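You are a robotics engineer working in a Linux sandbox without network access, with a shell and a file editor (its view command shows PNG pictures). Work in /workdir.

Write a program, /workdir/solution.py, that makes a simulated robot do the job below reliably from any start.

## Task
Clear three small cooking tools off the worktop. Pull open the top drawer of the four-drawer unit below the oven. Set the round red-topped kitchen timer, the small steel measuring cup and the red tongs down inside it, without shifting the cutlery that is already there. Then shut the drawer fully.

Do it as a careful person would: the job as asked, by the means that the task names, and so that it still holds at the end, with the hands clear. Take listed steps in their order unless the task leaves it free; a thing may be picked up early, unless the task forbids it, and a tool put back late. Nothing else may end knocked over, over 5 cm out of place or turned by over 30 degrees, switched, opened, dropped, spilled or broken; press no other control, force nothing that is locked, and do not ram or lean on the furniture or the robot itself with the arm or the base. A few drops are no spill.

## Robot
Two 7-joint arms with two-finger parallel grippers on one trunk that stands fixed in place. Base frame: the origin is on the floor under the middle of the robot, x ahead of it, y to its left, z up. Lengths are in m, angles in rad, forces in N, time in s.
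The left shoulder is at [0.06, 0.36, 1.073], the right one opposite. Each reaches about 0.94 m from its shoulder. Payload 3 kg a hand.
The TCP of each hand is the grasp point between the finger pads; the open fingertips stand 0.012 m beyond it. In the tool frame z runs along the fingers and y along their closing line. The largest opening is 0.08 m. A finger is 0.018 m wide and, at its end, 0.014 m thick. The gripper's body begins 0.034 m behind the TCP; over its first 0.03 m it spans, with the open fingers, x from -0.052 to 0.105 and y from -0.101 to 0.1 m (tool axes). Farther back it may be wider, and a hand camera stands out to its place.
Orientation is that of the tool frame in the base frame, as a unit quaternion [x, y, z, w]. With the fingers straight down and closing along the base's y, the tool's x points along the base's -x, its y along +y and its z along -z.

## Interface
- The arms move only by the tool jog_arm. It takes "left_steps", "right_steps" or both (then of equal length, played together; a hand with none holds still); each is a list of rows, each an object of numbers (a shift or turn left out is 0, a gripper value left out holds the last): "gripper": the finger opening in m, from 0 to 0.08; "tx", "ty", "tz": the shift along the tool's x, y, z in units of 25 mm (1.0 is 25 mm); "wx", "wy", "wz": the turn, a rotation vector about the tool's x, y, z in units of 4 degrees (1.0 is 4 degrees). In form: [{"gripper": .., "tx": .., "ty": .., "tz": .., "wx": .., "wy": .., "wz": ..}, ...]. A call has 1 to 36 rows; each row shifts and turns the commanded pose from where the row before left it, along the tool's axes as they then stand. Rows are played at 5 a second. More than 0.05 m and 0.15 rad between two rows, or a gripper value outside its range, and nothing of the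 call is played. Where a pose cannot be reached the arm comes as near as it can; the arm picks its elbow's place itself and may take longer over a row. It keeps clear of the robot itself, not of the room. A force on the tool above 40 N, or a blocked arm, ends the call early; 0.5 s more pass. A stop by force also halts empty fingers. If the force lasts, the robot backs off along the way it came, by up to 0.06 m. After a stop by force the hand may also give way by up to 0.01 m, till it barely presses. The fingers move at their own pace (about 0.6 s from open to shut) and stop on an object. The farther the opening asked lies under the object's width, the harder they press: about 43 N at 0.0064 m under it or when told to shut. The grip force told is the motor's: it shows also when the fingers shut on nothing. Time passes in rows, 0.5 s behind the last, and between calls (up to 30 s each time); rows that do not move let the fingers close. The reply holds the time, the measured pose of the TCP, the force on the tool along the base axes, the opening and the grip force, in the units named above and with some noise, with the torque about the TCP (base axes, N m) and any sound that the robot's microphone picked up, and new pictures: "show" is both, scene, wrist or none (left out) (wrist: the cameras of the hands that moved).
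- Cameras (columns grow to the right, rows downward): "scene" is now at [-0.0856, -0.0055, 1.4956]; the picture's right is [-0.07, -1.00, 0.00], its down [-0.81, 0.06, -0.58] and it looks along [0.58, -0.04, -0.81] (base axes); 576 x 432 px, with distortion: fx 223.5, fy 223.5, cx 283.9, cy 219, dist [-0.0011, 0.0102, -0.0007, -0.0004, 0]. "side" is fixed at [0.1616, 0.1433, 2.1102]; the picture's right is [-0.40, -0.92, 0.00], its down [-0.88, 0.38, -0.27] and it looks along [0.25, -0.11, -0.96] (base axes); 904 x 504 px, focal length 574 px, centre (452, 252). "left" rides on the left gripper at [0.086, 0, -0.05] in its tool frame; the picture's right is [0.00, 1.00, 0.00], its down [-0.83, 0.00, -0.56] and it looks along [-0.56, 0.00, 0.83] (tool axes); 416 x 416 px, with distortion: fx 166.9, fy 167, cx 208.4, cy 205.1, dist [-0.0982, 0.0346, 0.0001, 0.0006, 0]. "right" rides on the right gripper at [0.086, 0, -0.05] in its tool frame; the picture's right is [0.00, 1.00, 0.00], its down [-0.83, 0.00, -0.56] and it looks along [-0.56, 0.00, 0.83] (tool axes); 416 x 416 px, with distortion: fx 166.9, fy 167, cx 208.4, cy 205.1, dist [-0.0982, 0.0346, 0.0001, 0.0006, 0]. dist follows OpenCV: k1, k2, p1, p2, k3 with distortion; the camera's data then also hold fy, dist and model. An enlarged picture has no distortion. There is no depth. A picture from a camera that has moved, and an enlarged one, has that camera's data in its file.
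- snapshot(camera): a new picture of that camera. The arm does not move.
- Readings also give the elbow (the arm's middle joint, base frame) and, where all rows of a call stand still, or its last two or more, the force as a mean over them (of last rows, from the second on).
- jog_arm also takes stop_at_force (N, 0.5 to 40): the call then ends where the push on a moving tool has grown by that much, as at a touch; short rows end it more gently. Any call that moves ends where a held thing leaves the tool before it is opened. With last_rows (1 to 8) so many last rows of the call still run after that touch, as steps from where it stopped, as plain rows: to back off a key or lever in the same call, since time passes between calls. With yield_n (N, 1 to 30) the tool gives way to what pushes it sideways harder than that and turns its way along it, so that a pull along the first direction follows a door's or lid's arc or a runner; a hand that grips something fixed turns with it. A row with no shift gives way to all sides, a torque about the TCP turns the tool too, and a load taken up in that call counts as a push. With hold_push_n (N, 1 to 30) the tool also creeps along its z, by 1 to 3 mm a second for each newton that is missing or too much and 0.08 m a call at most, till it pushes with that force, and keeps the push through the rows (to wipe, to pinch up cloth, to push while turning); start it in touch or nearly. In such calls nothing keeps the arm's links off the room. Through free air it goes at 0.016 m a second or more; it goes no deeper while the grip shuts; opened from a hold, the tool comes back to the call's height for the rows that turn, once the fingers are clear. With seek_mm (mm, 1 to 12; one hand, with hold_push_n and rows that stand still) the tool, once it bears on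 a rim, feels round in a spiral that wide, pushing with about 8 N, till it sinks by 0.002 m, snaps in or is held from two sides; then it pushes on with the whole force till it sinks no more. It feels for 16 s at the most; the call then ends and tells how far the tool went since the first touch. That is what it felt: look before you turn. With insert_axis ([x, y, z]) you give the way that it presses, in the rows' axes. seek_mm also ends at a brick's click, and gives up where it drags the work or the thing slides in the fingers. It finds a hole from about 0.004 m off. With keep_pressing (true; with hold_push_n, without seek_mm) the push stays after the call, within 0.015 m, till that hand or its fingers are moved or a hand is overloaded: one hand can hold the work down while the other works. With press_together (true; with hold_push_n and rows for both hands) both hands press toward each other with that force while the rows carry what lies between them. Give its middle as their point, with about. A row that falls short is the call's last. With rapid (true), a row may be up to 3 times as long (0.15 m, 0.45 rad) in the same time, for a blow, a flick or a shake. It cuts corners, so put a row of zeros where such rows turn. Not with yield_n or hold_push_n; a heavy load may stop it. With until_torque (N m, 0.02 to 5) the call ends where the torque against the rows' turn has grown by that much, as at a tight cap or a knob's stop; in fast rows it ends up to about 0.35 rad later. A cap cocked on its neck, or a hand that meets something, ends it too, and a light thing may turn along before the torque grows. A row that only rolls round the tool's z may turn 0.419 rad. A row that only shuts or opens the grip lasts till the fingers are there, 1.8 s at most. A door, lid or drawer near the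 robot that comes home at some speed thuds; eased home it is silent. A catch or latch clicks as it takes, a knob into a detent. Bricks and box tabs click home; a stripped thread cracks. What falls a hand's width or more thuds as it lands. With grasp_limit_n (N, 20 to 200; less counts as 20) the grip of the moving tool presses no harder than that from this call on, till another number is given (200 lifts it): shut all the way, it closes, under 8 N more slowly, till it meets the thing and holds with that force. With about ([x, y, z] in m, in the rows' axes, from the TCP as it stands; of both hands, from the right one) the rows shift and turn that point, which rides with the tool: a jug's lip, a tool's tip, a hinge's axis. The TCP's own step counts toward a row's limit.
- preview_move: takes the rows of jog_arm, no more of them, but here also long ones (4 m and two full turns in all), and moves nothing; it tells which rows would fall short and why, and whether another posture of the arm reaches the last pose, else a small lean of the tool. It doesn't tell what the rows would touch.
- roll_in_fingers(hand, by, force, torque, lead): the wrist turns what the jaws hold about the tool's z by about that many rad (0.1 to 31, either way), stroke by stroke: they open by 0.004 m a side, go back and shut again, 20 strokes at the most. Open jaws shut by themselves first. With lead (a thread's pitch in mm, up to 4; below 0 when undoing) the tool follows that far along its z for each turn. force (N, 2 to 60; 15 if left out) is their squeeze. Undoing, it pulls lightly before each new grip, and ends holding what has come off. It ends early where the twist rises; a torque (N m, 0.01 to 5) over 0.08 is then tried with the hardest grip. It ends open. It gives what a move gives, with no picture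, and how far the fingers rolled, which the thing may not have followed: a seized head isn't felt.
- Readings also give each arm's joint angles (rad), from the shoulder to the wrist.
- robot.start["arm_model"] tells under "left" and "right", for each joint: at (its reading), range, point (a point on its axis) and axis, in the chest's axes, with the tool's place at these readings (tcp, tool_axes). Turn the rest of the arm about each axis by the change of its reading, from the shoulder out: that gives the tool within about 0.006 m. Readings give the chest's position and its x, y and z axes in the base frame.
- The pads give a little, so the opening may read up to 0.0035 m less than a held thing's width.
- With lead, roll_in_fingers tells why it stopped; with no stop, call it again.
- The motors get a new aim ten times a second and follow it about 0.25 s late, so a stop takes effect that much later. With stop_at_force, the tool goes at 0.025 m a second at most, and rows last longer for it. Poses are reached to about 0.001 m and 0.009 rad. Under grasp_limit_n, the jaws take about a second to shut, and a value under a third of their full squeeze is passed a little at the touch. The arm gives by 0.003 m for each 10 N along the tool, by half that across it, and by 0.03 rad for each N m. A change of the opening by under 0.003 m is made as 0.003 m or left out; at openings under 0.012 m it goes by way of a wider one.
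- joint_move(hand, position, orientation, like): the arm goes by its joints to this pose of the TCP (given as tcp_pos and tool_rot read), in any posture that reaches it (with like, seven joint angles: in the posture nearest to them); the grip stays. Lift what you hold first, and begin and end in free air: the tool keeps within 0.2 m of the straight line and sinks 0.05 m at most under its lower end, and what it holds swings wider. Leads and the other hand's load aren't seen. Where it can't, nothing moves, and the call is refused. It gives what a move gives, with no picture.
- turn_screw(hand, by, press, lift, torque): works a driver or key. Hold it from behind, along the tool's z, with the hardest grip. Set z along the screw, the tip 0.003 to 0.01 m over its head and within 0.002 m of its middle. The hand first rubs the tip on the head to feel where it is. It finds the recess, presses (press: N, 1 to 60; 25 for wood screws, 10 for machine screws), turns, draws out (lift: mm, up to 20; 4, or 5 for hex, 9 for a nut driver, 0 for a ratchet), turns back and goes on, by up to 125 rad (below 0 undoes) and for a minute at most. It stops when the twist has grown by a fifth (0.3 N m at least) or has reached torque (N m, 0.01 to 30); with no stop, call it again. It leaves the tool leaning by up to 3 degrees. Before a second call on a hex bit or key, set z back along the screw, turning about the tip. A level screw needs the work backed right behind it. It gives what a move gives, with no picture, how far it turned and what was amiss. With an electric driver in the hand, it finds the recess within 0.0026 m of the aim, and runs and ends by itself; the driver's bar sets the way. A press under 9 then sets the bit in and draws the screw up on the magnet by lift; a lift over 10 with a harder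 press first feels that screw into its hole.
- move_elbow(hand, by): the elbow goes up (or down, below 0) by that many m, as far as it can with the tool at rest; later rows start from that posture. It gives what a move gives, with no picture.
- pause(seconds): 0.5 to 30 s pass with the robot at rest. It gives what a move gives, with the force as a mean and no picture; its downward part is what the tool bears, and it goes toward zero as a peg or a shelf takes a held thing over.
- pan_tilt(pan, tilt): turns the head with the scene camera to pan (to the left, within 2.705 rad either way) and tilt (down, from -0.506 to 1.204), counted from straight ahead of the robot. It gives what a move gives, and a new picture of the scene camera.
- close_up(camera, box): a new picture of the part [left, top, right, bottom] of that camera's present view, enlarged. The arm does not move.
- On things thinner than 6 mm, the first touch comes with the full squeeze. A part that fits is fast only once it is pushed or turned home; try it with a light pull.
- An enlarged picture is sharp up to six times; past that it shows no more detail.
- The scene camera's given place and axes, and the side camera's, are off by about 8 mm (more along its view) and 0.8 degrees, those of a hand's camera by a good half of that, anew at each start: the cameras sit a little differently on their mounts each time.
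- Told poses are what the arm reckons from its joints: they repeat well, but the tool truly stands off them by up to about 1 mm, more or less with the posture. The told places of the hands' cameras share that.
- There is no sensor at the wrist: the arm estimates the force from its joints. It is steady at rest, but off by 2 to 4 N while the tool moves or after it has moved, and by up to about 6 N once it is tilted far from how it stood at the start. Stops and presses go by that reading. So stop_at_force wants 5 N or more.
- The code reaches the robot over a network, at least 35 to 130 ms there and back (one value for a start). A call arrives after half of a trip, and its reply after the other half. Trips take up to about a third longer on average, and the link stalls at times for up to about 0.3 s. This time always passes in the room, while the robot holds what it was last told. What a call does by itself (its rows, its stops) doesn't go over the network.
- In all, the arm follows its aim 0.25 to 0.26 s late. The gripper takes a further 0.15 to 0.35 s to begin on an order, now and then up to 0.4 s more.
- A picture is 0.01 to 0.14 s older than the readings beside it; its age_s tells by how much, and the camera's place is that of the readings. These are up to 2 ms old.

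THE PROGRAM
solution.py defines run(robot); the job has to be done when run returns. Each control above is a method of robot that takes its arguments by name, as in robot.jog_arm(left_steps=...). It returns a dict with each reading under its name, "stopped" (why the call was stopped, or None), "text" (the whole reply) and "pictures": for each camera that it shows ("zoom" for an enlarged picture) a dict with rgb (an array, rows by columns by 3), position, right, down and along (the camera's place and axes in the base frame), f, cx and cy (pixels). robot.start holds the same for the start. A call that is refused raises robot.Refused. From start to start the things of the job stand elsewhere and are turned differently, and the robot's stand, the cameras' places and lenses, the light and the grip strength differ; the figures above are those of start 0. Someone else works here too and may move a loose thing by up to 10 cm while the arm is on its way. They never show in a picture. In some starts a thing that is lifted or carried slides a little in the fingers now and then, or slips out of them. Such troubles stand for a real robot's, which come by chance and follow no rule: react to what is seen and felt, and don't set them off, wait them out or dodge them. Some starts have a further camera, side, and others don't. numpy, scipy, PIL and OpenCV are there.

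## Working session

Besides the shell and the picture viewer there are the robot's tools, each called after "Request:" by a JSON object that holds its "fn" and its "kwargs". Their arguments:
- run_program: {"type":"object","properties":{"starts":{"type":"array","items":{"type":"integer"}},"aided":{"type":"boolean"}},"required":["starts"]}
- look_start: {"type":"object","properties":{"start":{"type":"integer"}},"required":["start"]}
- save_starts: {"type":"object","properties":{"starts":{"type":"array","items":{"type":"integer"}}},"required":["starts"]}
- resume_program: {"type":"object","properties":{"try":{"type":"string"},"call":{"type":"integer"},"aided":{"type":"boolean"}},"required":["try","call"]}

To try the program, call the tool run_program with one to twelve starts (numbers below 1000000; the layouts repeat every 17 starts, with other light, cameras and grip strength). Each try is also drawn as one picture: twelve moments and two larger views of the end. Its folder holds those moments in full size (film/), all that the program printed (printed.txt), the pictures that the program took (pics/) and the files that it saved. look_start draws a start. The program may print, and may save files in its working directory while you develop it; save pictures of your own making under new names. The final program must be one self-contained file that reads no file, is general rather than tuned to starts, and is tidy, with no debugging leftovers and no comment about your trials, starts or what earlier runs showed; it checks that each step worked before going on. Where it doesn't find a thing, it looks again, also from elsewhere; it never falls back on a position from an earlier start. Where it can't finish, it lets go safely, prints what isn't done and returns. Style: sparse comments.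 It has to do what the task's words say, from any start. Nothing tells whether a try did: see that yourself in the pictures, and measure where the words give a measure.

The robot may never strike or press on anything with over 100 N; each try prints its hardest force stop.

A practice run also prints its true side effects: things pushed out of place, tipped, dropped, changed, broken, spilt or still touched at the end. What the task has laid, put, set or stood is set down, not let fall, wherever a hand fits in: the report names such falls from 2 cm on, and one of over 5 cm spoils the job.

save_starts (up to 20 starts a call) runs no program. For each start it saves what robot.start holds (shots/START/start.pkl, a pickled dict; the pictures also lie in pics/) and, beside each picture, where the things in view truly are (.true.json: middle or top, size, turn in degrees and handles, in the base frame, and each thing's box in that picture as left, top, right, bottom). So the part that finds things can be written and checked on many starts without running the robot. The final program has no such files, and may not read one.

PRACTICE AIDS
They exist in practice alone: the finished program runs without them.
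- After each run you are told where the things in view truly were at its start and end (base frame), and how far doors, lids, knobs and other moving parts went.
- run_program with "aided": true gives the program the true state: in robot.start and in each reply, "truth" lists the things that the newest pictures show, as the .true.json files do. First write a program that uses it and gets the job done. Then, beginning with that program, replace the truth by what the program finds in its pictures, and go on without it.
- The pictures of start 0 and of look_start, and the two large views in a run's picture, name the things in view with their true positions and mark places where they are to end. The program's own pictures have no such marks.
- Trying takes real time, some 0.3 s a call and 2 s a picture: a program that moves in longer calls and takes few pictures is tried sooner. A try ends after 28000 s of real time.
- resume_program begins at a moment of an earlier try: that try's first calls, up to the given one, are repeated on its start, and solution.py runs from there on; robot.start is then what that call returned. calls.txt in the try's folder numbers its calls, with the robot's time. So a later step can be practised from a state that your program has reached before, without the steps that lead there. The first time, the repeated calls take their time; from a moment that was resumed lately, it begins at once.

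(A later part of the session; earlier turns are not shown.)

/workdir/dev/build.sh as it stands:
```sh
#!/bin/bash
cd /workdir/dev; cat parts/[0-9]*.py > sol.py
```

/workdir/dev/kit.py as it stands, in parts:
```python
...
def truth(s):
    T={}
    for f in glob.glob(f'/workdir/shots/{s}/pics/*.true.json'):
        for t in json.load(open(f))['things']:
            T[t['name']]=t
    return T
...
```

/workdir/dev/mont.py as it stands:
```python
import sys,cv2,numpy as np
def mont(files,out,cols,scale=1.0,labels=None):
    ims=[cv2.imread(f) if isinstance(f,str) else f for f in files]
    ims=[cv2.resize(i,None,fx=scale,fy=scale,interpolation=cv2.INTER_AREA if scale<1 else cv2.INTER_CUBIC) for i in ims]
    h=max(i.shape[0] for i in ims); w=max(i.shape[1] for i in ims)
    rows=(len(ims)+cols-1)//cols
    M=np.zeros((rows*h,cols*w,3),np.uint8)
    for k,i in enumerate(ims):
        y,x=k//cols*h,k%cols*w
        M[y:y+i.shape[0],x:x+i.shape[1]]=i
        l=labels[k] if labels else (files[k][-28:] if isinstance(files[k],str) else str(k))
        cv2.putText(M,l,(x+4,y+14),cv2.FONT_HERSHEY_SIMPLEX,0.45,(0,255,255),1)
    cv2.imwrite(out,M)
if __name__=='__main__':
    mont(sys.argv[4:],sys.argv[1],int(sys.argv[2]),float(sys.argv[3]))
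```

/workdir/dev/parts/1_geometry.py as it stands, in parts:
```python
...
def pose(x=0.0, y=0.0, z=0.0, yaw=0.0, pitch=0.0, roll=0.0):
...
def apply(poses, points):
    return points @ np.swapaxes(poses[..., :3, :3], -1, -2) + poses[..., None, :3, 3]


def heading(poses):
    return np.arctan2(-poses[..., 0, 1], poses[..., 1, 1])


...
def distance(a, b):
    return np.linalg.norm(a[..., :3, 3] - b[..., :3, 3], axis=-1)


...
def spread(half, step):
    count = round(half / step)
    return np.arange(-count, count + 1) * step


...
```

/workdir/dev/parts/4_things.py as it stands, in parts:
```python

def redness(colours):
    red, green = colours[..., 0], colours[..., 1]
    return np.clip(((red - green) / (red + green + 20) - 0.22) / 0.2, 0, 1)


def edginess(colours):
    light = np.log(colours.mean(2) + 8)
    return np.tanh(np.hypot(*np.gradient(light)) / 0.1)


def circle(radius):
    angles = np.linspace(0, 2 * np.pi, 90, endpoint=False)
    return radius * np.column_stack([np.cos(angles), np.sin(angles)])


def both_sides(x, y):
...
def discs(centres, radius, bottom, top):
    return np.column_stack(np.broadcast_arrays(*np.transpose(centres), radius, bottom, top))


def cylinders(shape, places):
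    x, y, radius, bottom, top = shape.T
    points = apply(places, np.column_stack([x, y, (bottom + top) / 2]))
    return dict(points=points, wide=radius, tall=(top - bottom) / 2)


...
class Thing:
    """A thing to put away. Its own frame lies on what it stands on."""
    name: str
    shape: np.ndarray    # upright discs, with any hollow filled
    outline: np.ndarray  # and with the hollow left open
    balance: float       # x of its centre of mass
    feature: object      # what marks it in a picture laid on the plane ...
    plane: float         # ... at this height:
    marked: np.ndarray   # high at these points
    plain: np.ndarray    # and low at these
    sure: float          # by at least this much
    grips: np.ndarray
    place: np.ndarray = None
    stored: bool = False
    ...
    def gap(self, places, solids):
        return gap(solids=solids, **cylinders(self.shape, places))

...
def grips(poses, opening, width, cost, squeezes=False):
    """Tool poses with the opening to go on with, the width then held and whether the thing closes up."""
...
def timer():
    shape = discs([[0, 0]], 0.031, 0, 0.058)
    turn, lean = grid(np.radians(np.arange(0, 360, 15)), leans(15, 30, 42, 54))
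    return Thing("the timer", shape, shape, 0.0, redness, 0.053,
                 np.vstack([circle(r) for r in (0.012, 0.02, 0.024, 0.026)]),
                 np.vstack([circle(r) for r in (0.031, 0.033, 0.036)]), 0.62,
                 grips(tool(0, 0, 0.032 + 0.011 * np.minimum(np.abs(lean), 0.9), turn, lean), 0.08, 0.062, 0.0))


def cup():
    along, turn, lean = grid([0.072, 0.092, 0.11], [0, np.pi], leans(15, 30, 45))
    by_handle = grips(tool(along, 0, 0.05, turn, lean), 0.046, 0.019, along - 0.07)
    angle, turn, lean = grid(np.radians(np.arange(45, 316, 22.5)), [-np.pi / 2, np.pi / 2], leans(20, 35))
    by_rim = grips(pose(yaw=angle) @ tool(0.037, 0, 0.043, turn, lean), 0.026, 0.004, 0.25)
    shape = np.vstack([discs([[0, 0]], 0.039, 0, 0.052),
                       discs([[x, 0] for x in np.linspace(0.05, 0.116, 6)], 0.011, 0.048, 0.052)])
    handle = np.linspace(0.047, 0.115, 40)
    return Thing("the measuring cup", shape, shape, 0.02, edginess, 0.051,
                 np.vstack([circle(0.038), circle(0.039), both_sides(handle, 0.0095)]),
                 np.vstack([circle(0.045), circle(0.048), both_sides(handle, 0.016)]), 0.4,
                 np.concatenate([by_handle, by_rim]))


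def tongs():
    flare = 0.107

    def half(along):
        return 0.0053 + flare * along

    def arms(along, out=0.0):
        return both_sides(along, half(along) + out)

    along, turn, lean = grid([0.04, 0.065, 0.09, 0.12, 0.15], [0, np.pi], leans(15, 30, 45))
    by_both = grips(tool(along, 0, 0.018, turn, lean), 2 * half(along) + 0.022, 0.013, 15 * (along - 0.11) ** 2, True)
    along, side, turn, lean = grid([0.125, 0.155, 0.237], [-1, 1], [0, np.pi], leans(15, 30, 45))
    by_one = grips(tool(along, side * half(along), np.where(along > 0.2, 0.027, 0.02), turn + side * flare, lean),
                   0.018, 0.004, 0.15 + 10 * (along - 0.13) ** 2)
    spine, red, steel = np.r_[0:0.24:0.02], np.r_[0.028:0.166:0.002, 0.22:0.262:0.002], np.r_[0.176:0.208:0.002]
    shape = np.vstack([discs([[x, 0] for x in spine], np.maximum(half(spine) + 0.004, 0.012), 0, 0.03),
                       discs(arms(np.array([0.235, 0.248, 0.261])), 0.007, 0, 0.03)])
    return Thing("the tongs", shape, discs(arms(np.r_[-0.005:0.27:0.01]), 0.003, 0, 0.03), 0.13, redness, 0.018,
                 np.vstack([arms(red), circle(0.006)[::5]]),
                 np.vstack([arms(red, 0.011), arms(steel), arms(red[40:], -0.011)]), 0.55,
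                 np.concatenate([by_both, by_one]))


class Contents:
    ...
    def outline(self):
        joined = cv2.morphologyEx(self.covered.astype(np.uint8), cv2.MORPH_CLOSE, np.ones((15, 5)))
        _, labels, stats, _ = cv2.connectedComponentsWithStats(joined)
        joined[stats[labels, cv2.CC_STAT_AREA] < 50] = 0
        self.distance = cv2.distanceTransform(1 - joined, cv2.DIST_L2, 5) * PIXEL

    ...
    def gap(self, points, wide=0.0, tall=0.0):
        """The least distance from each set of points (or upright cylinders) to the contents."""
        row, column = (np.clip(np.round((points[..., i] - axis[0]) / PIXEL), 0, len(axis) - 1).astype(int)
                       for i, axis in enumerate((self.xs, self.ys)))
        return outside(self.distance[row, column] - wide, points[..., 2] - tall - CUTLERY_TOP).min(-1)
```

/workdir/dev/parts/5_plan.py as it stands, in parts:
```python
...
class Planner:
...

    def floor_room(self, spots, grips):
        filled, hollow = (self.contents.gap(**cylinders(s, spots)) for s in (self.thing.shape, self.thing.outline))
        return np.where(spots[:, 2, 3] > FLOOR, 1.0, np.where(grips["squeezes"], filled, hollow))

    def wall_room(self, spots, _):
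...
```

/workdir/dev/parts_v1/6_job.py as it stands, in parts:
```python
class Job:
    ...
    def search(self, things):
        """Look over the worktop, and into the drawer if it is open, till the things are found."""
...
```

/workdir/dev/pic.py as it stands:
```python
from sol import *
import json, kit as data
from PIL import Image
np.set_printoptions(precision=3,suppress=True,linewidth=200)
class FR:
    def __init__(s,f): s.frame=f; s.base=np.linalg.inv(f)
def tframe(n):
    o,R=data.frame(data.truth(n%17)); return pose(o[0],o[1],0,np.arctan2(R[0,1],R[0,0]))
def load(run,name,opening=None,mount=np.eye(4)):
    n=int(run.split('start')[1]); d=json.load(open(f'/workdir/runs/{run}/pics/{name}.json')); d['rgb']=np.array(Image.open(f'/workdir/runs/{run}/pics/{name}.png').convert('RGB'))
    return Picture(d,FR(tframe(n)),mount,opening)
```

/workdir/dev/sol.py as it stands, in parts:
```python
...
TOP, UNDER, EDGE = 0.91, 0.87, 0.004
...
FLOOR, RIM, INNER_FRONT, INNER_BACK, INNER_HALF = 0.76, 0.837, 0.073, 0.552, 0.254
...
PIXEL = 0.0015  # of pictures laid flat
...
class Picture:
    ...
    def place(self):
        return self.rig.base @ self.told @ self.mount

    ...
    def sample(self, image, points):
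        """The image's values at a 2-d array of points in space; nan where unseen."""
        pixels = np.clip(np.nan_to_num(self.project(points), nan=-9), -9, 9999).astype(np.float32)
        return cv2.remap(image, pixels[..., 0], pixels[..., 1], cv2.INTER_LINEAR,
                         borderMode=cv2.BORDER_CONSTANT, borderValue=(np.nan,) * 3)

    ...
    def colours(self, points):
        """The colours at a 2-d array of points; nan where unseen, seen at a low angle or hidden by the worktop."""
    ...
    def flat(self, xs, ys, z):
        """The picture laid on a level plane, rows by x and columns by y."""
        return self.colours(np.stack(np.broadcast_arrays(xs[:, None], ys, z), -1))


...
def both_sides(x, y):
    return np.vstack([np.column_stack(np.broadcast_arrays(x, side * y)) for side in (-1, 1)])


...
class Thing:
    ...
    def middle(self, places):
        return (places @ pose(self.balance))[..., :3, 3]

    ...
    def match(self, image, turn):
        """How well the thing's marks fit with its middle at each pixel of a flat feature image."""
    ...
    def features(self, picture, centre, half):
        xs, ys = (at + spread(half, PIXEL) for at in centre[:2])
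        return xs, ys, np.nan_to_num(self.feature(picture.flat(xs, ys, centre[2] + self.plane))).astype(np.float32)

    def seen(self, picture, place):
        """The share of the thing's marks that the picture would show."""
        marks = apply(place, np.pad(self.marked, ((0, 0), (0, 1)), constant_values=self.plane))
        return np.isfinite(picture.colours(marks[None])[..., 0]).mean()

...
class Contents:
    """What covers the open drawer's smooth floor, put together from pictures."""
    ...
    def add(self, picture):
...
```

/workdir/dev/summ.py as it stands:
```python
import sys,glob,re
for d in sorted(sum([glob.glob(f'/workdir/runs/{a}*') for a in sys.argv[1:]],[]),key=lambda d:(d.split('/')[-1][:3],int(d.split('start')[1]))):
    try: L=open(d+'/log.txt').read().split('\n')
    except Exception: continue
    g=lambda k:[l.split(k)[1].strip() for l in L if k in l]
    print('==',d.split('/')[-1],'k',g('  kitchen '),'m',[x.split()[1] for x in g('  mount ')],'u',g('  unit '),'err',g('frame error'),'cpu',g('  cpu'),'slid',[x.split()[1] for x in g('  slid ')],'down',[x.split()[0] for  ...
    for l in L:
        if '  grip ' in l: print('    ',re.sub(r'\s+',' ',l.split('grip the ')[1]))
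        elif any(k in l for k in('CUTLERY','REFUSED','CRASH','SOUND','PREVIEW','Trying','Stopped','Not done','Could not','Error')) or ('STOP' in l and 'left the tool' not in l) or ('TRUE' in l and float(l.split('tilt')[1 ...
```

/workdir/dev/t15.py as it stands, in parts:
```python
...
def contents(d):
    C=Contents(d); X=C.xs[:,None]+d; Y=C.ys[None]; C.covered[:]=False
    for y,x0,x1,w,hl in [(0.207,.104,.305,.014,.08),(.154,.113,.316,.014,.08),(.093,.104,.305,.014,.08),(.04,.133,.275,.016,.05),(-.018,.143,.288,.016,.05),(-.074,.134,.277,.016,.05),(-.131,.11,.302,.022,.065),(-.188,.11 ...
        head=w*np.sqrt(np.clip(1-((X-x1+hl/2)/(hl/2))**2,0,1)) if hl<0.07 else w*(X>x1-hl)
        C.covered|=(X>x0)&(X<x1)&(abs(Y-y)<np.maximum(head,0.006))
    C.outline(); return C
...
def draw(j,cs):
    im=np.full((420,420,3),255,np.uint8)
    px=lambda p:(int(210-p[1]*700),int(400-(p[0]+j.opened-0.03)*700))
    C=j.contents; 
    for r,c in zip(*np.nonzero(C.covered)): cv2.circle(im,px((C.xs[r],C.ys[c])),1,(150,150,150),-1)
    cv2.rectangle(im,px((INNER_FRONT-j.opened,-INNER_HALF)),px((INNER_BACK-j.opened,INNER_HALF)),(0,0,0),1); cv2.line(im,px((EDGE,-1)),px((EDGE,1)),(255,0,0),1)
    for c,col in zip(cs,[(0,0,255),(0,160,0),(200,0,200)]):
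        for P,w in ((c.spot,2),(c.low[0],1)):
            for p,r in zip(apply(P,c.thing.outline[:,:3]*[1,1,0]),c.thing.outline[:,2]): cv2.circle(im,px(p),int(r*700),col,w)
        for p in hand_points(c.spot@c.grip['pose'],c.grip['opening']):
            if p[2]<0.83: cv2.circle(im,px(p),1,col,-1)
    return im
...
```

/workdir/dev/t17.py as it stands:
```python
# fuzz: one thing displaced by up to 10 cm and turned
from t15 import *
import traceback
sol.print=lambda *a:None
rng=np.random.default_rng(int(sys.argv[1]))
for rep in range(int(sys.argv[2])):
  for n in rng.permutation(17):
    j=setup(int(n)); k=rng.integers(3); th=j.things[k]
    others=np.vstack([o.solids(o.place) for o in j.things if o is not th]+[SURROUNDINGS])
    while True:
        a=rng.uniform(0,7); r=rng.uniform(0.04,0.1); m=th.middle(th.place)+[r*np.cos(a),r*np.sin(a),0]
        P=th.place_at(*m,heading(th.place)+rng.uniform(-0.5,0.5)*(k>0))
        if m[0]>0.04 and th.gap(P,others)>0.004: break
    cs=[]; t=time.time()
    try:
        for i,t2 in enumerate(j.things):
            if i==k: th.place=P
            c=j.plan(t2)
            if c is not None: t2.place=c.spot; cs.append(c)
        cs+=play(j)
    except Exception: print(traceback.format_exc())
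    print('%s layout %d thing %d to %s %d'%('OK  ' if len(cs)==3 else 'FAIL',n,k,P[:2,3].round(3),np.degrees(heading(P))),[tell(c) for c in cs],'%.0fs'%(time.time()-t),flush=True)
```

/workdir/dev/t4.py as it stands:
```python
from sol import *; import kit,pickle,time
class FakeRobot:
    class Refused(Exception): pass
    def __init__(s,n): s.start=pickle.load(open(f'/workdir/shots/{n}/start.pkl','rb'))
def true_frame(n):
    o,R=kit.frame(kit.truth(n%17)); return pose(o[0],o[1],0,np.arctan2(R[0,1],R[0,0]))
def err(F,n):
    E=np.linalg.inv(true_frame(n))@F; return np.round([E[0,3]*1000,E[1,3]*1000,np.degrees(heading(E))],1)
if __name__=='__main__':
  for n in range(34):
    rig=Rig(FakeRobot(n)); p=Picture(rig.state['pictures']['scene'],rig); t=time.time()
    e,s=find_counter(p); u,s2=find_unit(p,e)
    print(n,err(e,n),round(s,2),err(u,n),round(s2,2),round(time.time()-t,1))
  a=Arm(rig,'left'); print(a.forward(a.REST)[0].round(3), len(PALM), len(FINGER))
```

```bash
cd /workdir/dev; python3 summ.py 022; cat fz1.txt fz2.txt | wc -l; cat fz1.txt fz2.txt | grep -E "FAIL|ONTOP|Error"
```

```text
== 022_start34 k ['0.96'] m ['0.87', '0.84'] u ['0.36 0.66'] err ['[-3.222  0.003] -0.01'] cpu ['52'] slid ['0.1703', '0.4603', '0.1709', '-0.0031'] down ['0.0004', '-0.0005', '0.0001']
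     timer right [0. 0. 0.032] rise 0 to [0.373 0.046 0.76 ] 0 lift 0.055 in 0.0
     measuring cup left [0.072 0. 0.05 ] rise 0 to [0.4 0.13 0.76] -175 lift 0.055 in 0.0
     tongs right [0.12 0. 0.018] rise 15 to [0.309 0.029 0.76 ] -69 lift 0.035 in 0.005
== 022_start40 k ['0.93'] m ['0.86', '0.92'] u ['0.34 0.7'] err ['[ 0.607 -2.899] 0.06'] cpu ['46'] slid ['0.1695', '0.3352', '0.1713', '0.0012'] down ['0.0005', '-0.0005', '0.001']
     timer left [0. 0. 0.038] rise 30 to [ 0.121 -0.041 0.76 ] 1 lift 0.035 in 0.0
     measuring cup left [0.092 0. 0.05 ] rise 30 to [ 0.336 -0.056 0.76 ] -170 lift 0.035 in 0.052
     tongs left [0.125 0.019 0.02 ] rise 15 to [0.091 0.095 0.76 ] 3 lift 0.035 in 0.084
  ! 262.5 #154   CUTLERY MOVED ('fork', -2) [ 0.001 -0.008  0.   ]
== 022_start41 k ['0.9'] m ['0.88', '0.9'] u ['0.34 0.7'] err ['[-1.496  0.247] -0.13'] cpu ['58'] slid ['0.1705', '0.4668', '0.1707', '-0.0003'] down ['0.0008', '-0.0015', '0.0004']
     timer left [0. 0. 0.038] rise -30 to [0.431 0.108 0.76 ] 2 lift 0.055 in 0.007
     measuring cup left [0.072 0. 0.05 ] rise 0 to [0.395 0.186 0.76 ] -133 lift 0.055 in 0.0
     tongs left [0.065 0. 0.018] rise 0 to [0.323 0.064 0.76 ] -72 lift 0.035 in 0.0
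== 022_start48 k ['0.96'] m ['0.89', '0.9'] u ['0.36 0.7'] err ['[-0.686 -0.274] 0.05'] cpu ['50'] slid ['0.1686', '0.463', '0.1712', '0.0014'] down ['0.0006', '-0.0012', '-0.0004']
     timer left [0. 0. 0.032] rise 0 to [0.341 0.044 0.76 ] -2 lift 0.055 in 0.0
     measuring cup left [0.072 0. 0.05 ] rise 0 to [0.404 0.167 0.76 ] -145 lift 0.055 in 0.0
     tongs right [ 0.237 -0.031 0.027] rise 0 to [0.426 0.103 0.76 ] -103 lift 0.035 in 0.0
== 022_start49 k ['0.88'] m ['0.89', '0.94'] u ['0.29 0.59'] err ['[-0.005 -4.233] 0.23'] cpu ['63'] slid ['0.1686', '0.466', '0.1712', '0.0024'] down ['0.121', '0.0514', '0.0351', '0.0044', '0.0041']
     timer right [0. 0. 0.04] rise 42 to [ 0.376 -0.174 0.76 ] -56 lift 0.035 in 0.004
  ! 175.5 #107 Trying again: the right hand was stopped: stopped in row 5 (right hand): the held thing left the tool; the commanded pose is now the measur
  ! 177.4 #109   CUTLERY MOVED ('spoon', -7) [-0.006  0.     0.   ]
     measuring cup left [0.072 0. 0.05 ] rise 0 to [0.461 0.149 0.76 ] -169 lift 0.055 in 0.046
  ! 228.5 #145 Trying again: the left hand was stopped: stopped in row 5 (left hand): the held thing left the tool; the commanded pose is now the measured
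     measuring cup left [0.092 0. 0.05 ] rise -15 to [ 0.355 -0.029 0.76 ] 106 lift 0.035 in 0.0
  ! 258.7 #165 Trying again: the left hand was stopped: stopped in row 20 (left hand): the held thing left the tool; the commanded pose is now the measure
     measuring cup right [-0.034 0.014 0.043] rise 20 to [ 0.386 -0.081 0.76 ] 35 lift 0.035 in 0.038
     tongs left [0.155 0.022 0.02 ] rise 0 to [ 0.333 -0.04 0.76 ] 78 lift 0.035 in 0.0
== 022_start50 k ['0.91'] m ['0.87', '0.92'] u ['0.35 0.67'] err ['[-5.92 -1.11] -0.15'] cpu ['72'] slid ['0.1711', '0.4675', '0.1721', '-0.0046'] down ['0.0096', '0.0542', '-0.0025', '0.0003']
     timer left [0. 0. 0.042] rise 54 to [0.416 0.004 0.76 ] -36 lift 0.055 in 0.0
  ! 170.2 #107 Trying again: the timer had been moved.
     timer left [0. 0. 0.042] rise 54 to [0.412 0.094 0.76 ] 0 lift 0.055 in 0.0
     measuring cup left [0.092 0. 0.05 ] rise 0 to [0.381 0.184 0.76 ] -129 lift 0.055 in 0.0
  ! 245.1 #158 Trying again: the left hand was stopped: stopped in row 5 (left hand): the held thing left the tool; the commanded pose is now the measured
     measuring cup left [0.11 0. 0.05] rise 0 to [0.378 0.176 0.76 ] -117 lift 0.055 in 0.0
     tongs left [0.065 0. 0.018] rise 0 to [0.315 0.034 0.76 ] -64 lift 0.035 in 0.011
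21
FAIL layout 13 thing 1 to [0.25 0.74] -88 ['l 0.54 r53 l55', 'r 0.21 r0 l35'] 22s
```

```bash
cd /workdir/dev; ls ../runs/022_start40/pics | grep zoom.png | tr '\n' ' '; ls ../runs/018_start10/pics | grep png | tail -42 | tr '\n' ' '
```

```text
009_zoom.png 018_zoom.png 024_zoom.png 026_zoom.png 031_zoom.png 034_zoom.png 038_zoom.png 042_zoom.png 045_zoom.png 049_zoom.png 084_zoom.png 087_zoom.png 092_zoom.png 119_zoom.png 124_zoom.png 151_zoom.png 155_zoom.png 185_zoom.png 093_left.png 101_left.png 102_zoom.png 108_left.png 114_left.png 115_zoom.png 117_left.png 118_zoom.png 123_left.png 125_left.png 127_left.png 129_left.png 142_left.png 143_zoom.png 146_left.png 147_zoom.png 153_left.png 155_left.png 157_left.png 159_left.png 175_left.png 176_zoom.png 178_left.png 179_zoom.png 189_right.png 191_right.png 193_right.png 196_right.png 209_left.png 210_zoom.png 220_right.png 222_right.png 224_right.png 226_right.png 240_left.png 241_zoom.png 247_left.png 249_left.png 251_left.png 253_left.png 267_left.png 268_zoom.png 
```

```bash
cd /workdir/dev; cat > t18.py <<'E'
from pic import *
from mont import mont
ims=[]
d=0.3332; run='022_start40'
C=Contents(d)
for n in ('084_zoom','087_zoom'): C.add(load(run,n))
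for n in ('084_zoom','185_zoom'):
    p=load(run,n); xs=np.arange(0.42,0.05,-0.0007)-d; ys=np.arange(0.26,-0.12,-0.0007)
    im=np.nan_to_num(p.sample(p.rgb,np.stack(np.broadcast_arrays(xs[:,None],ys,FLOOR+0.008),-1))).clip(0,255).astype(np.uint8)[...,::-1].copy()
    if n=='084_zoom':
        r=np.clip(np.round((xs-C.xs[0])/PIXEL).astype(int),0,len(C.xs)-1); c=np.clip(np.round((ys-C.ys[0])/PIXEL).astype(int),0,len(C.ys)-1)
        m=(C.distance[r][:,c]==0).astype(np.uint8); cs,_=cv2.findContours(m,cv2.RETR_LIST,cv2.CHAIN_APPROX_NONE); cv2.drawContours(im,cs,-1,(0,255,0),1)
    ims.append(im)
ims.append(cv2.resize(cv2.imread('../runs/018_start10/pics/196_right.png'),None,fx=1.3,fy=1.3))
mont(ims,'m3.png',3,1.0,['before','after','hinge'])
E
python3 t18.py
```

```text
(no output)
```

View /workdir/dev/m3.png

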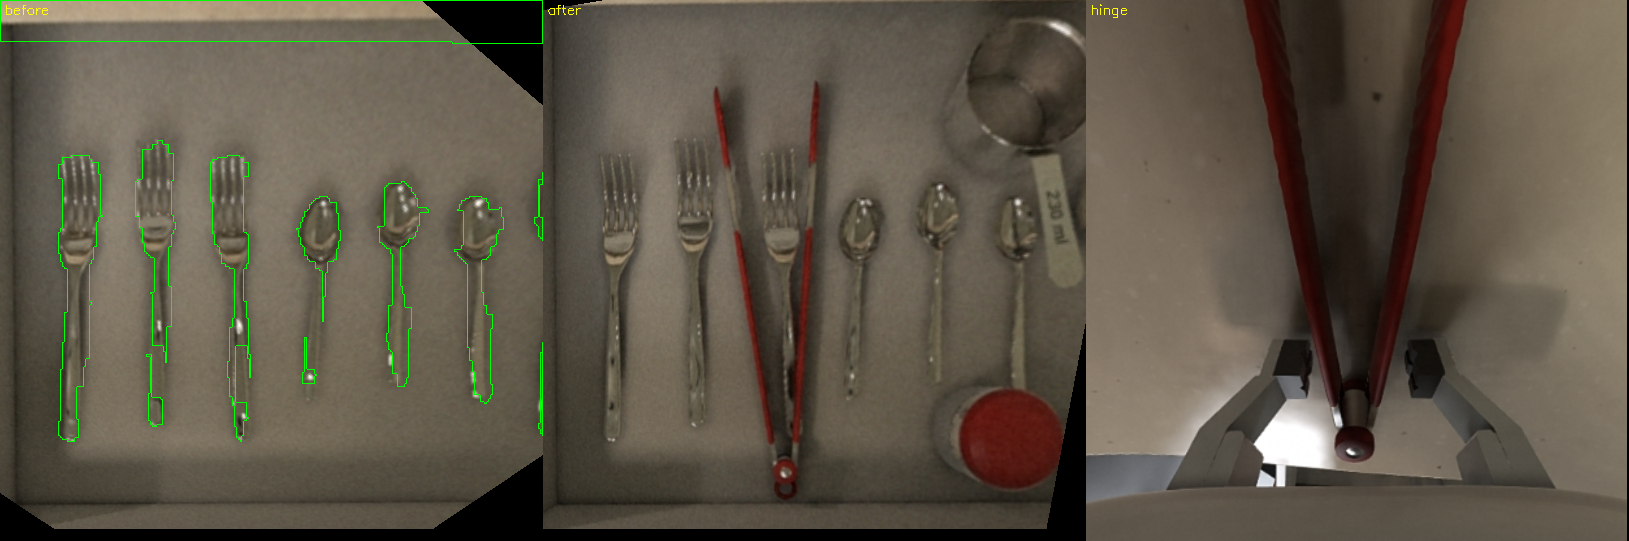

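```bash
cd /workdir/dev; cat > ed.py <<'E'
def sub(f,a,b):
    f='/workdir/dev/parts/'+f; s=open(f).read(); assert s.count(a)==1,(f,a,s.count(a)); open(f,'w').write(s.replace(a,b))
E
python3 - <<'E'
from ed import sub
T='4_things.py'
sub(T,'''    shape: np.ndarray    # upright discs, with any hollow filled
    outline: np.ndarray  # and with the hollow left open
''','''    shape: np.ndarray    # upright discs
''')
sub(T,'"the timer", shape, shape,','"the timer", shape,')
sub(T,'"the measuring cup", shape, shape,','"the measuring cup", shape,')
sub(T,'shape, discs(arms(np.r_[-0.005:0.27:0.01]), 0.003, 0, 0.03), 0.13','shape, 0.13')
sub(T,'''    shape = np.vstack([discs([[x, 0] for x in spine], np.maximum(half(spine) + 0.004, 0.012), 0, 0.03),
''','''    shape = np.vstack([discs([[x, 0] for x in spine], np.maximum(half(spine) + 0.004, 0.011), 0, 0.03),
''')
sub(T,'spine, red, steel = np.r_[0:0.24:0.02],','spine, red, steel = np.r_[-0.01:0.24:0.02],')
sub(T,'np.ones((15, 5))','np.ones((31, 5))')
P='5_plan.py'
sub(P,'''    def floor_room(self, spots, grips):
        filled, hollow = (self.contents.gap(**cylinders(s, spots)) for s in (self.thing.shape, self.thing.outline))
        return np.where(spots[:, 2, 3] > FLOOR, 1.0, np.where(grips["squeezes"], filled, hollow))
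''','''    def floor_room(self, spots, _):
        return np.where(spots[:, 2, 3] > FLOOR, 1.0, self.contents.gap(**cylinders(self.thing.shape, spots)))
''')
E
sed -i 's/thing.outline/thing.shape/g' t15.py; sleep 500; cat fz1.txt fz2.txt | wc -l; cat fz1.txt fz2.txt | grep -E "FAIL|ONTOP|Error"
```

```text
58
FAIL layout 13 thing 0 to [0.24 0.45] 0 ['l 0.44 r35 l55', 'r 0.06 r14 l35'] 15s
FAIL layout 13 thing 1 to [0.25 0.74] -88 ['l 0.54 r53 l55', 'r 0.21 r0 l35'] 22s
FAIL layout 13 thing 0 to [0.28 0.42] 0 ['l 0.44 r35 l55', 'r 0.06 r14 l35'] 15s
```

```bash
cd /workdir/dev; ./build.sh; cat > t19.py <<'E'
import glob,re,sys,numpy as np
key={'timer':'kitchen timer','measuring cup':'measuring cup','tongs':'tongs'}
res={k:([],[]) for k in key}; shows={k:[] for k in key}
for f in sorted(sum([glob.glob(f'/workdir/runs/{a}*/log.txt') for a in sys.argv[1:]],[])):
    T={}
    for l in open(f):
        m=re.search(r'TRUE (.*) \[(.*)\] yaw (\S+)',l)
        if m: T[m[1]]=(np.array(m[2].split(),float),np.radians(float(m[3])))
        m=re.search(r'find the (.*) \[(.*)\] (\S+) (\S+)',l)
        if m and key[m[1]] in T:
            p=np.array(m[2].split(),float); c,a=T[key[m[1]]]
            if p[2]<0.8: continue
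            off={'timer':(0,0),'measuring cup':(-0.0435,0),'tongs':(-0.136,-0.015)}[m[1]]
            o=c[:2]+np.array([[np.cos(a),-np.sin(a)],[np.sin(a),np.cos(a)]])@off
            e=np.linalg.norm(o-p[:2]); ok=e<0.025 and c[2]>0.9
            if float(m[4])>0.75: res[m[1]][0 if ok else 1].append((float(m[3]),round(e,3),f.split('/')[3],l.split()[1],p[:2].tolist()))
for k,(a,b) in res.items():
    print(k,len(a),len(b),'err max %.3f'%max(x[1] for x in a)); print('  lowest true',[x[:4] for x in sorted(a)[:5]]); print('  highest false',sorted(b)[::-1][:5])
E
python3 t19.py 018 019 020 022
```

```text
timer 71 1 err max 0.006
  lowest true [(0.89, np.float64(0.004), '022_start49', '#22'), (0.9, np.float64(0.006), '018_start10', '#96'), (0.91, np.float64(0.0), '020_start46', '#23'), (0.91, np.float64(0.001), '018_start1', '#22'), (0.91, np.float64(0.001), '018_start1', '#25')]
  highest false [(0.35, np.float64(0.559), '020_start36', '#22', [0.07, 0.002])]
measuring cup 71 30 err max 0.008
  lowest true [(0.41, np.float64(0.004), '020_start38', '#22'), (0.48, np.float64(0.001), '022_start41', '#31'), (0.51, np.float64(0.001), '020_start41', '#31'), (0.52, np.float64(0.007), '022_start34', '#29'), (0.53, np.float64(0.007), '020_start34', '#29')]
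  highest false [(0.36, np.float64(0.43), '022_start34', '#26', [-0.073, 0.214]), (0.34, np.float64(0.429), '020_start34', '#26', [-0.073, 0.215]), (0.34, np.float64(0.406), '020_start39', '#22', [-0.08, 0.351]), (0.34, np.float64(0.3), '022_start40', '#26', [-0.016, 0.396]), (0.34, np.float64(0.14), '020_start41', '#22', [-0.041, 0.56])]
tongs 74 7 err max 0.010
  lowest true [(0.31, np.float64(0.001), '020_start38', '#22'), (0.33, np.float64(0.001), '020_start46', '#23'), (0.33, np.float64(0.004), '022_start50', '#32'), (0.34, np.float64(0.002), '020_start46', '#39'), (0.34, np.float64(0.006), '022_start50', '#22')]
  highest false [(0.33, np.float64(0.501), '022_start50', '#26', [0.116, 0.586]), (0.27, np.float64(0.498), '022_start50', '#35', [0.113, 0.583]), (0.25, np.float64(0.481), '022_start50', '#38', [0.109, 0.565]), (0.2, np.float64(0.479), '022_start50', '#29', [0.087, 0.561]), (0.2, np.float64(0.1), '020_start46', '#42', [0.01, 0.296])]
```

```bash
cd /workdir/runs; grep "find the tongs" 020_start46/log.txt 022_start50/log.txt 020_start38/log.txt | cut -c1-100; for r in 020_start46 022_start50 020_start38; do ls $r/pics | grep zoom.png | head -14 | tr '\n' ' '; echo; done
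```

```text
020_start46/log.txt: 25.8 #23   find the tongs [0.094 0.245 0.91 ] 0.33 1.0
020_start46/log.txt: 32.3 #27   find the tongs [0.091 0.245 0.91 ] 0.63 0.68
020_start46/log.txt: 36.2 #30   find the tongs [0.094 0.242 0.91 ] 0.53 1.0
020_start46/log.txt: 41.9 #33   find the tongs [0.463 0.589 0.91 ] 0.01 1.0
020_start46/log.txt: 48.4 #36   find the tongs [-0.179  0.431  0.91 ] 0.0 0.01
020_start46/log.txt: 53.4 #39   find the tongs [0.097 0.245 0.91 ] 0.34 1.0
020_start46/log.txt: 58.2 #42   find the tongs [0.01  0.296 0.91 ] 0.2 1.0
020_start46/log.txt: 63.4 #45   find the tongs [0.099 0.247 0.91 ] 0.91 1.0
020_start46/log.txt: 68.2 #48   find the tongs [0.1   0.244 0.91 ] 0.74 1.0
020_start46/log.txt:270.2 #163   find the tongs [0.1   0.243 0.91 ] 0.74 1.0
022_start50/log.txt: 26.2 #22   find the tongs [0.142 0.091 0.91 ] 0.34 1.0
022_start50/log.txt: 32.5 #26   find the tongs [0.116 0.586 0.91 ] 0.33 1.0
022_start50/log.txt: 35.9 #29   find the tongs [0.087 0.561 0.91 ] 0.2 0.94
022_start50/log.txt: 39.9 #32   find the tongs [0.142 0.088 0.91 ] 0.33 1.0
022_start50/log.txt: 43.8 #35   find the tongs [0.113 0.583 0.91 ] 0.27 1.0
022_start50/log.txt: 47.5 #38   find the tongs [0.109 0.565 0.91 ] 0.25 1.0
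022_start50/log.txt: 55.6 #43   find the tongs [0.15  0.087 0.91 ] 0.45 1.0
022_start50/log.txt: 60.9 #47   find the tongs [0.445 0.702 0.91 ] 0.01 0.76
022_start50/log.txt: 66.0 #51   find the tongs [0.154 0.09  0.91 ] 0.58 1.0
022_start50/log.txt: 69.1 #54   find the tongs [0.15  0.089 0.91 ] 0.7 1.0
022_start50/log.txt:290.9 #191   find the tongs [0.147 0.093 0.91 ] 0.6 1.0
020_start38/log.txt: 26.4 #22   find the tongs [0.017 0.272 0.91 ] 0.31 1.0
020_start38/log.txt: 34.0 #26   find the tongs [0.017 0.275 0.91 ] 0.85 0.94
020_start38/log.txt: 41.1 #32   find the tongs [0.017 0.272 0.91 ] 0.86 1.0
020_start38/log.txt:223.7 #131   find the tongs [0.017 0.272 0.91 ] 0.71 1.0
009_zoom.png 015_zoom.png 019_zoom.png 021_zoom.png 026_zoom.png 031_zoom.png 035_zoom.png 039_zoom.png 043_zoom.png 047_zoom.png 050_zoom.png 054_zoom.png 057_zoom.png 092_zoom.png 
009_zoom.png 015_zoom.png 020_zoom.png 022_zoom.png 026_zoom.png 031_zoom.png 034_zoom.png 038_zoom.png 041_zoom.png 045_zoom.png 051_zoom.png 056_zoom.png 061_zoom.png 064_zoom.png 
009_zoom.png 015_zoom.png 019_zoom.png 022_zoom.png 025_zoom.png 030_zoom.png 034_zoom.png 037_zoom.png 079_zoom.png 084_zoom.png 088_zoom.png 093_zoom.png 118_zoom.png 123_zoom.png 
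```

```bash
cd /workdir/runs; python3 ../dev/mont.py ../dev/m3.png 4 0.9 020_start46/pics/026_zoom.png 020_start46/pics/035_zoom.png 020_start46/pics/047_zoom.png 020_start46/pics/054_zoom.png 022_start50/pics/026_zoom.png 022_start50/pics/038_zoom.png 022_start50/pics/051_zoom.png 022_start50/pics/064_zoom.png
```

```text
(no output)
```

View /workdir/dev/m3.png

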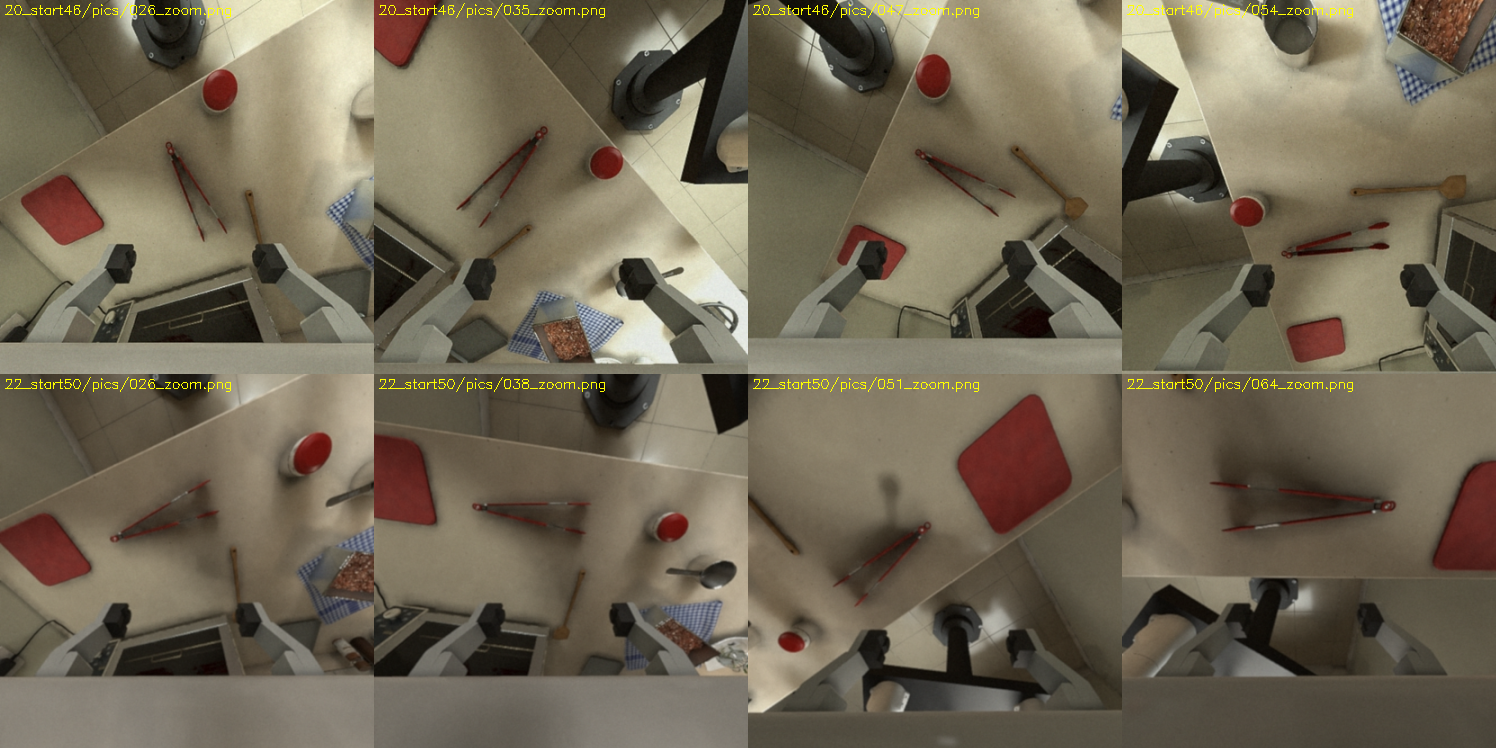

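```bash
cd /workdir/dev; cat fz1.txt fz2.txt | wc -l; cat fz1.txt fz2.txt | grep -E "FAIL|ONTOP|Error"; pkill -f t17.py; cat > t20.py <<'E'
# cache of flat worktop pictures from before the drawer was opened
from pic import *
import glob,os,pickle
OFF={'kitchen timer':pose(),'measuring cup':pose(-0.0435),'tongs':pose(-0.136,-0.015)}
out=[]; done=set()
for d in sorted(glob.glob('/workdir/runs/0[12][0-9]_start*'))[::-1]:
    run=os.path.basename(d); n=int(run.split('start')[1])
    if int(run[:3])<13 or run[:3]=='021' or n in done: continue
    done.add(n)
    F=tframe(n); T=data.truth(n%17); P=[]
    for k in OFF:
        c=apply(np.linalg.inv(F),np.array([T[k]['centre']]))[0]; P.append(pose(c[0],c[1],TOP,np.radians(T[k].get('yaw',0))-heading(F))@OFF[k])
    names=sorted(os.path.basename(f)[:-4] for f in glob.glob(d+'/pics/*_zoom.png'))
    for name in names:
        i=int(name[:3])
        if 23<i<66:
            p=load(run,name,0.08)
            out.append((run,name,P))
pickle.dump(out,open('set.pkl','wb')); print(len(out),len(done))
E
python3 t20.py
```

```text
60
FAIL layout 13 thing 0 to [0.24 0.45] 0 ['l 0.44 r35 l55', 'r 0.06 r14 l35'] 15s
FAIL layout 13 thing 1 to [0.25 0.74] -88 ['l 0.54 r53 l55', 'r 0.21 r0 l35'] 22s
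FAIL layout 13 thing 0 to [0.28 0.42] 0 ['l 0.44 r35 l55', 'r 0.06 r14 l35'] 15s
128 31
```

```bash
cd /workdir/dev; cat > t21.py <<'E'
from pic import *
import pickle,sys,sol,time
S=pickle.load(open('set.pkl','rb'))
def rr(c): return (c[...,0]-c[...,1])/(c[...,0]+c[...,1]+20)
def tophat(k,lo,w):
    def f(c):
        r=rr(c); bad=~np.isfinite(r); r=np.where(bad,0.5,r).astype(np.float32)
        t=cv2.morphologyEx(r,cv2.MORPH_TOPHAT,cv2.getStructuringElement(cv2.MORPH_ELLIPSE,(k,k)))
        return np.where(bad,0,np.clip((t-lo)/w,0,1))
    return f
def evaluate(k,th,step=5,every=1):
    tr=[];fa=[]
    for run,name,P in S[::every]:
        p=load(run,name,0.08); e=p.place[:3,3]; a=p.place[:3,2]; c=e+a*(TOP-e[2])/a[2]; c[0]=np.clip(c[0],0.1,0.2); c[1]=np.clip(c[1],0.05,0.85)
        xs,ys,im=th.features(p,c,0.31); m=th.middle(P[k]); D=np.hypot(xs[:,None]-m[0],ys-m[1])
        if D.min()<0.002 and th.seen(p,P[k])>0.95 and abs(m-c).max()<0.2:
            tr.append((round(float(max(th.match(im,heading(P[k])+t)[D<0.012].max() for t in np.radians([-1.5,0,1.5]))),2),run,name))
        best=(-1,)
        for t in (np.radians(np.arange(0,360,step)) if k else [0]):
            s=th.match(im,t); s[(D<(0.1 if k==2 else 0.06))|(xs[:,None]<EDGE)]=-1; i=np.unravel_index(s.argmax(),s.shape)
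            if s[i]>best[0]: best=(round(float(s[i]),2),run,name,round(xs[i[0]],2),round(ys[i[1]],2))
        fa.append(best)
    tr.sort(); fa.sort(reverse=True)
    print(' true',len(tr),'low',[x[0] for x in tr[:8]],'median',tr[len(tr)//2][0],tr[0][1:],'\n false',[x[0] for x in fa[:8]],[tuple(map(str,f[1:])) for f in fa[:2]],flush=True)
if __name__=='__main__':
    for v in sys.argv[1:]:
        print(v); k,f=v.split(':'); th=[timer,cup,tongs][int(k)]()
        if f: th.feature=eval(f)
        evaluate(int(k),th,step=6)
E
export OMP_NUM_THREADS=1; time (python3 t21.py "2:" "2:tophat(15,0.03,0.1)" "0:" > e1.txt 2>&1 & python3 t21.py "2:tophat(15,0.05,0.15)" "2:tophat(15,0.04,0.06)" > e2.txt 2>&1; wait); cat e1.txt e2.txt
```

```text
2:
 true 63 low [0.28, 0.3, 0.31, 0.31, 0.32, 0.42, 0.45, 0.48] median 0.82 ('020_start38', '025_zoom') 
 false [0.42, 0.42, 0.39, 0.37, 0.37, 0.37, 0.36, 0.36] [('022_start34', '043_zoom', '0.23', '-0.04'), ('019_start6', '031_zoom', '0.17', '-0.06')]
2:tophat(15,0.03,0.1)
 true 63 low [0.91, 0.91, 0.93, 0.94, 0.95, 0.96, 0.96, 0.96] median 0.99 ('020_start38', '030_zoom') 
 false [0.39, 0.38, 0.37, 0.37, 0.37, 0.37, 0.37, 0.37] [('020_start45', '028_zoom', '0.21', '0.2'), ('022_start41', '030_zoom', '0.05', '0.25')]
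0:
 true 71 low [0.78, 0.8, 0.8, 0.81, 0.82, 0.83, 0.84, 0.88] median 0.93 ('020_start38', '037_zoom') 
 false [0.51, 0.49, 0.48, 0.47, 0.46, 0.44, 0.43, 0.43] [('020_start47', '048_zoom', '0.07', '0.0'), ('020_start47', '037_zoom', '0.07', '-0.01')]
2:tophat(15,0.05,0.15)
 true 63 low [0.85, 0.87, 0.89, 0.89, 0.9, 0.9, 0.91, 0.91] median 0.97 ('020_start38', '025_zoom') 
 false [0.39, 0.37, 0.37, 0.37, 0.36, 0.36, 0.36, 0.36] [('020_start45', '028_zoom', '0.21', '0.2'), ('022_start41', '030_zoom', '0.05', '0.25')]
2:tophat(15,0.04,0.06)
 true 63 low [0.91, 0.92, 0.93, 0.94, 0.97, 0.97, 0.97, 0.97] median 0.99 ('020_start38', '030_zoom') 
 false [0.39, 0.38, 0.38, 0.38, 0.38, 0.38, 0.38, 0.38] [('020_start45', '028_zoom', '0.21', '0.2'), ('022_start49', '043_zoom', '0.32', '0.34')]
real	7m42.769s
user	12m49.984s
sys	0m11.216s
```

```bash
cd /workdir/dev; python3 - <<'E'
from ed import sub
T='4_things.py'
sub(T,'''def redness(colours):
    red, green = colours[..., 0], colours[..., 1]
    return np.clip(((red - green) / (red + green + 20) - 0.22) / 0.2, 0, 1)
''','''def redness(colours):
    red, green = colours[..., 0], colours[..., 1]
    return (red - green) / (red + green + 20)


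def red_areas(colours):
    return np.clip((redness(colours) - 0.22) / 0.2, 0, 1)


def red_lines(colours):
    red = redness(colours)
    around = cv2.morphologyEx(np.nan_to_num(red, nan=0.5), cv2.MORPH_OPEN,
                              cv2.getStructuringElement(cv2.MORPH_ELLIPSE, (15, 15)))
    return np.clip((red - around - 0.05) / 0.15, 0, 1)
''')
sub(T,'0.0, redness, 0.053','0.0, red_areas, 0.053')
sub(T,'0.13, redness, 0.018','0.13, red_lines, 0.018')
sub(T,'-0.011)]), 0.55','-0.011)]), 0.6')
E
./build.sh; cat >> t21.py <<'E'
E
python3 - <<'E'
s=open('/workdir/dev/t21.py').read()
s=s.replace("def evaluate(","""def edg(g,w=0):
    def f(c):
        L=np.log(c+8); light=np.log(c.mean(2)+8); m=np.hypot(*np.gradient(light))
        if w: m=np.hypot(m,w*np.hypot(*np.gradient(L[...,0]-L[...,2])))
        return np.tanh(m/g)
    return f
def evaluate(""").replace("evaluate(int(k),th,step=6)","evaluate(int(k),th,step=8)")
open('/workdir/dev/t21.py','w').write(s)
E
export OMP_NUM_THREADS=1; time (python3 t21.py "1:" "1:edg(0.06)" > e1.txt 2>&1 & python3 t21.py "1:edg(0.1,2)" "1:edg(0.15)" > e2.txt 2>&1; wait); cat e1.txt e2.txt
```

```text
1:
 true 48 low [0.46, 0.49, 0.54, 0.54, 0.57, 0.57, 0.58, 0.58] median 0.68 ('022_start41', '037_zoom') 
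 false [0.37, 0.35, 0.34, 0.34, 0.32, 0.32, 0.32, 0.32] [('020_start37', '043_zoom', '0.23', '0.35'), ('022_start49', '039_zoom', '0.16', '0.93')]
1:edg(0.06)
 true 48 low [0.46, 0.5, 0.52, 0.54, 0.55, 0.56, 0.57, 0.57] median 0.66 ('022_start41', '037_zoom') 
 false [0.39, 0.37, 0.36, 0.35, 0.35, 0.35, 0.34, 0.34] [('022_start49', '032_zoom', '0.36', '0.62'), ('020_start37', '043_zoom', '0.23', '0.35')]
1:edg(0.1,2)
 true 48 low [0.51, 0.51, 0.52, 0.53, 0.53, 0.54, 0.54, 0.56] median 0.67 ('020_start36', '025_zoom') 
 false [0.41, 0.38, 0.37, 0.36, 0.36, 0.35, 0.35, 0.35] [('020_start37', '043_zoom', '0.22', '0.35'), ('022_start49', '032_zoom', '0.36', '0.62')]
1:edg(0.15)
 true 48 low [0.42, 0.44, 0.49, 0.5, 0.52, 0.53, 0.53, 0.54] median 0.64 ('022_start41', '037_zoom') 
 false [0.34, 0.33, 0.32, 0.3, 0.3, 0.3, 0.3, 0.29] [('020_start37', '043_zoom', '0.23', '0.35'), ('018_start10', '027_zoom', '0.01', '0.48')]
real	5m1.428s
user	8m30.986s
sys	0m8.603s
```

```bash
cd /workdir/dev; cat > t22.py <<'E'
from t21 import *
def make(eps,w,wh,plainw=0.0,mode=0):
    th=cup()
    ang=np.linspace(0,2*np.pi,160,endpoint=False); ang=ang[np.abs(np.sin(ang/2))>0.13]
    h=np.linspace(0.047,0.115,50)
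    pts=np.vstack([0.0385*np.c_[np.cos(ang),np.sin(ang)],both_sides(h,0.0095)]); nrm=np.r_[ang,np.full(100,np.pi/2)]
    wt=np.r_[np.full(len(ang),(1-wh)/len(ang)),np.full(100,wh/100)]
    def feature(c):
        L=np.log(c+8); light=np.log(c.mean(2)+8); gx,gy=np.gradient(light); z=(gx+1j*gy)**2; n=np.abs(z)
        if w: gx,gy=np.gradient(w*(L[...,0]-L[...,2])); z2=(gx+1j*gy)**2; z=z+z2; n=n+np.abs(z2)
        return z/(n+eps**2)
    th.features=lambda p,c,half:(lambda xs,ys:(xs,ys,np.nan_to_num(feature(p.flat(xs,ys,c[2]+th.plane))).astype(np.complex64)))(*(a+spread(half,PIXEL) for a in c[:2]))
    def match(im,turn):
        m=(pts-[th.balance,0])@pose(yaw=turn)[:2,:2].T; half=int(np.abs(m).max()/PIXEL)+2; K=np.zeros((2*half+1,)*2,np.complex64)
        np.add.at(K,tuple(np.round(m/PIXEL).astype(int).T+half),wt*np.exp(2j*(nrm+turn)))
        return sum(cv2.filter2D(np.ascontiguousarray(f(im)),-1,np.ascontiguousarray(f(K)),borderType=cv2.BORDER_CONSTANT) for f in (np.real,np.imag))
    th.match=match; return th
if __name__=='__main__':
  for v in sys.argv[1:]:
    print(v); evaluate(1,eval('make(%s)'%v),step=8)
E
export OMP_NUM_THREADS=1; time (python3 t22.py "0.03,0,0.35" > e1.txt 2>&1 & python3 t22.py "0.04,2,0.35" > e2.txt 2>&1; wait); cat e1.txt e2.txt
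```

```text
/workdir/dev/t22.py:11: RuntimeWarning: invalid value encountered in divide
  return z/(n+eps**2)
0.03,0,0.35
 true 48 low [0.67, 0.67, 0.68, 0.7, 0.7, 0.71, 0.71, 0.74] median 0.82 ('014_start7', '030_zoom') 
 false [0.6, 0.56, 0.56, 0.53, 0.52, 0.52, 0.5, 0.49] [('015_start13', '029_zoom', '0.12', '0.95'), ('022_start50', '056_zoom', '0.14', '0.93')]
/workdir/dev/t22.py:11: RuntimeWarning: invalid value encountered in divide
  return z/(n+eps**2)
0.04,2,0.35
 true 48 low [0.7, 0.71, 0.72, 0.72, 0.73, 0.73, 0.73, 0.73] median 0.81 ('020_start36', '025_zoom') 
 false [0.59, 0.58, 0.57, 0.54, 0.53, 0.52, 0.52, 0.52] [('022_start50', '056_zoom', '0.14', '0.93'), ('015_start13', '029_zoom', '0.12', '0.95')]
real	4m26.068s
user	7m54.110s
sys	0m4.519s
```

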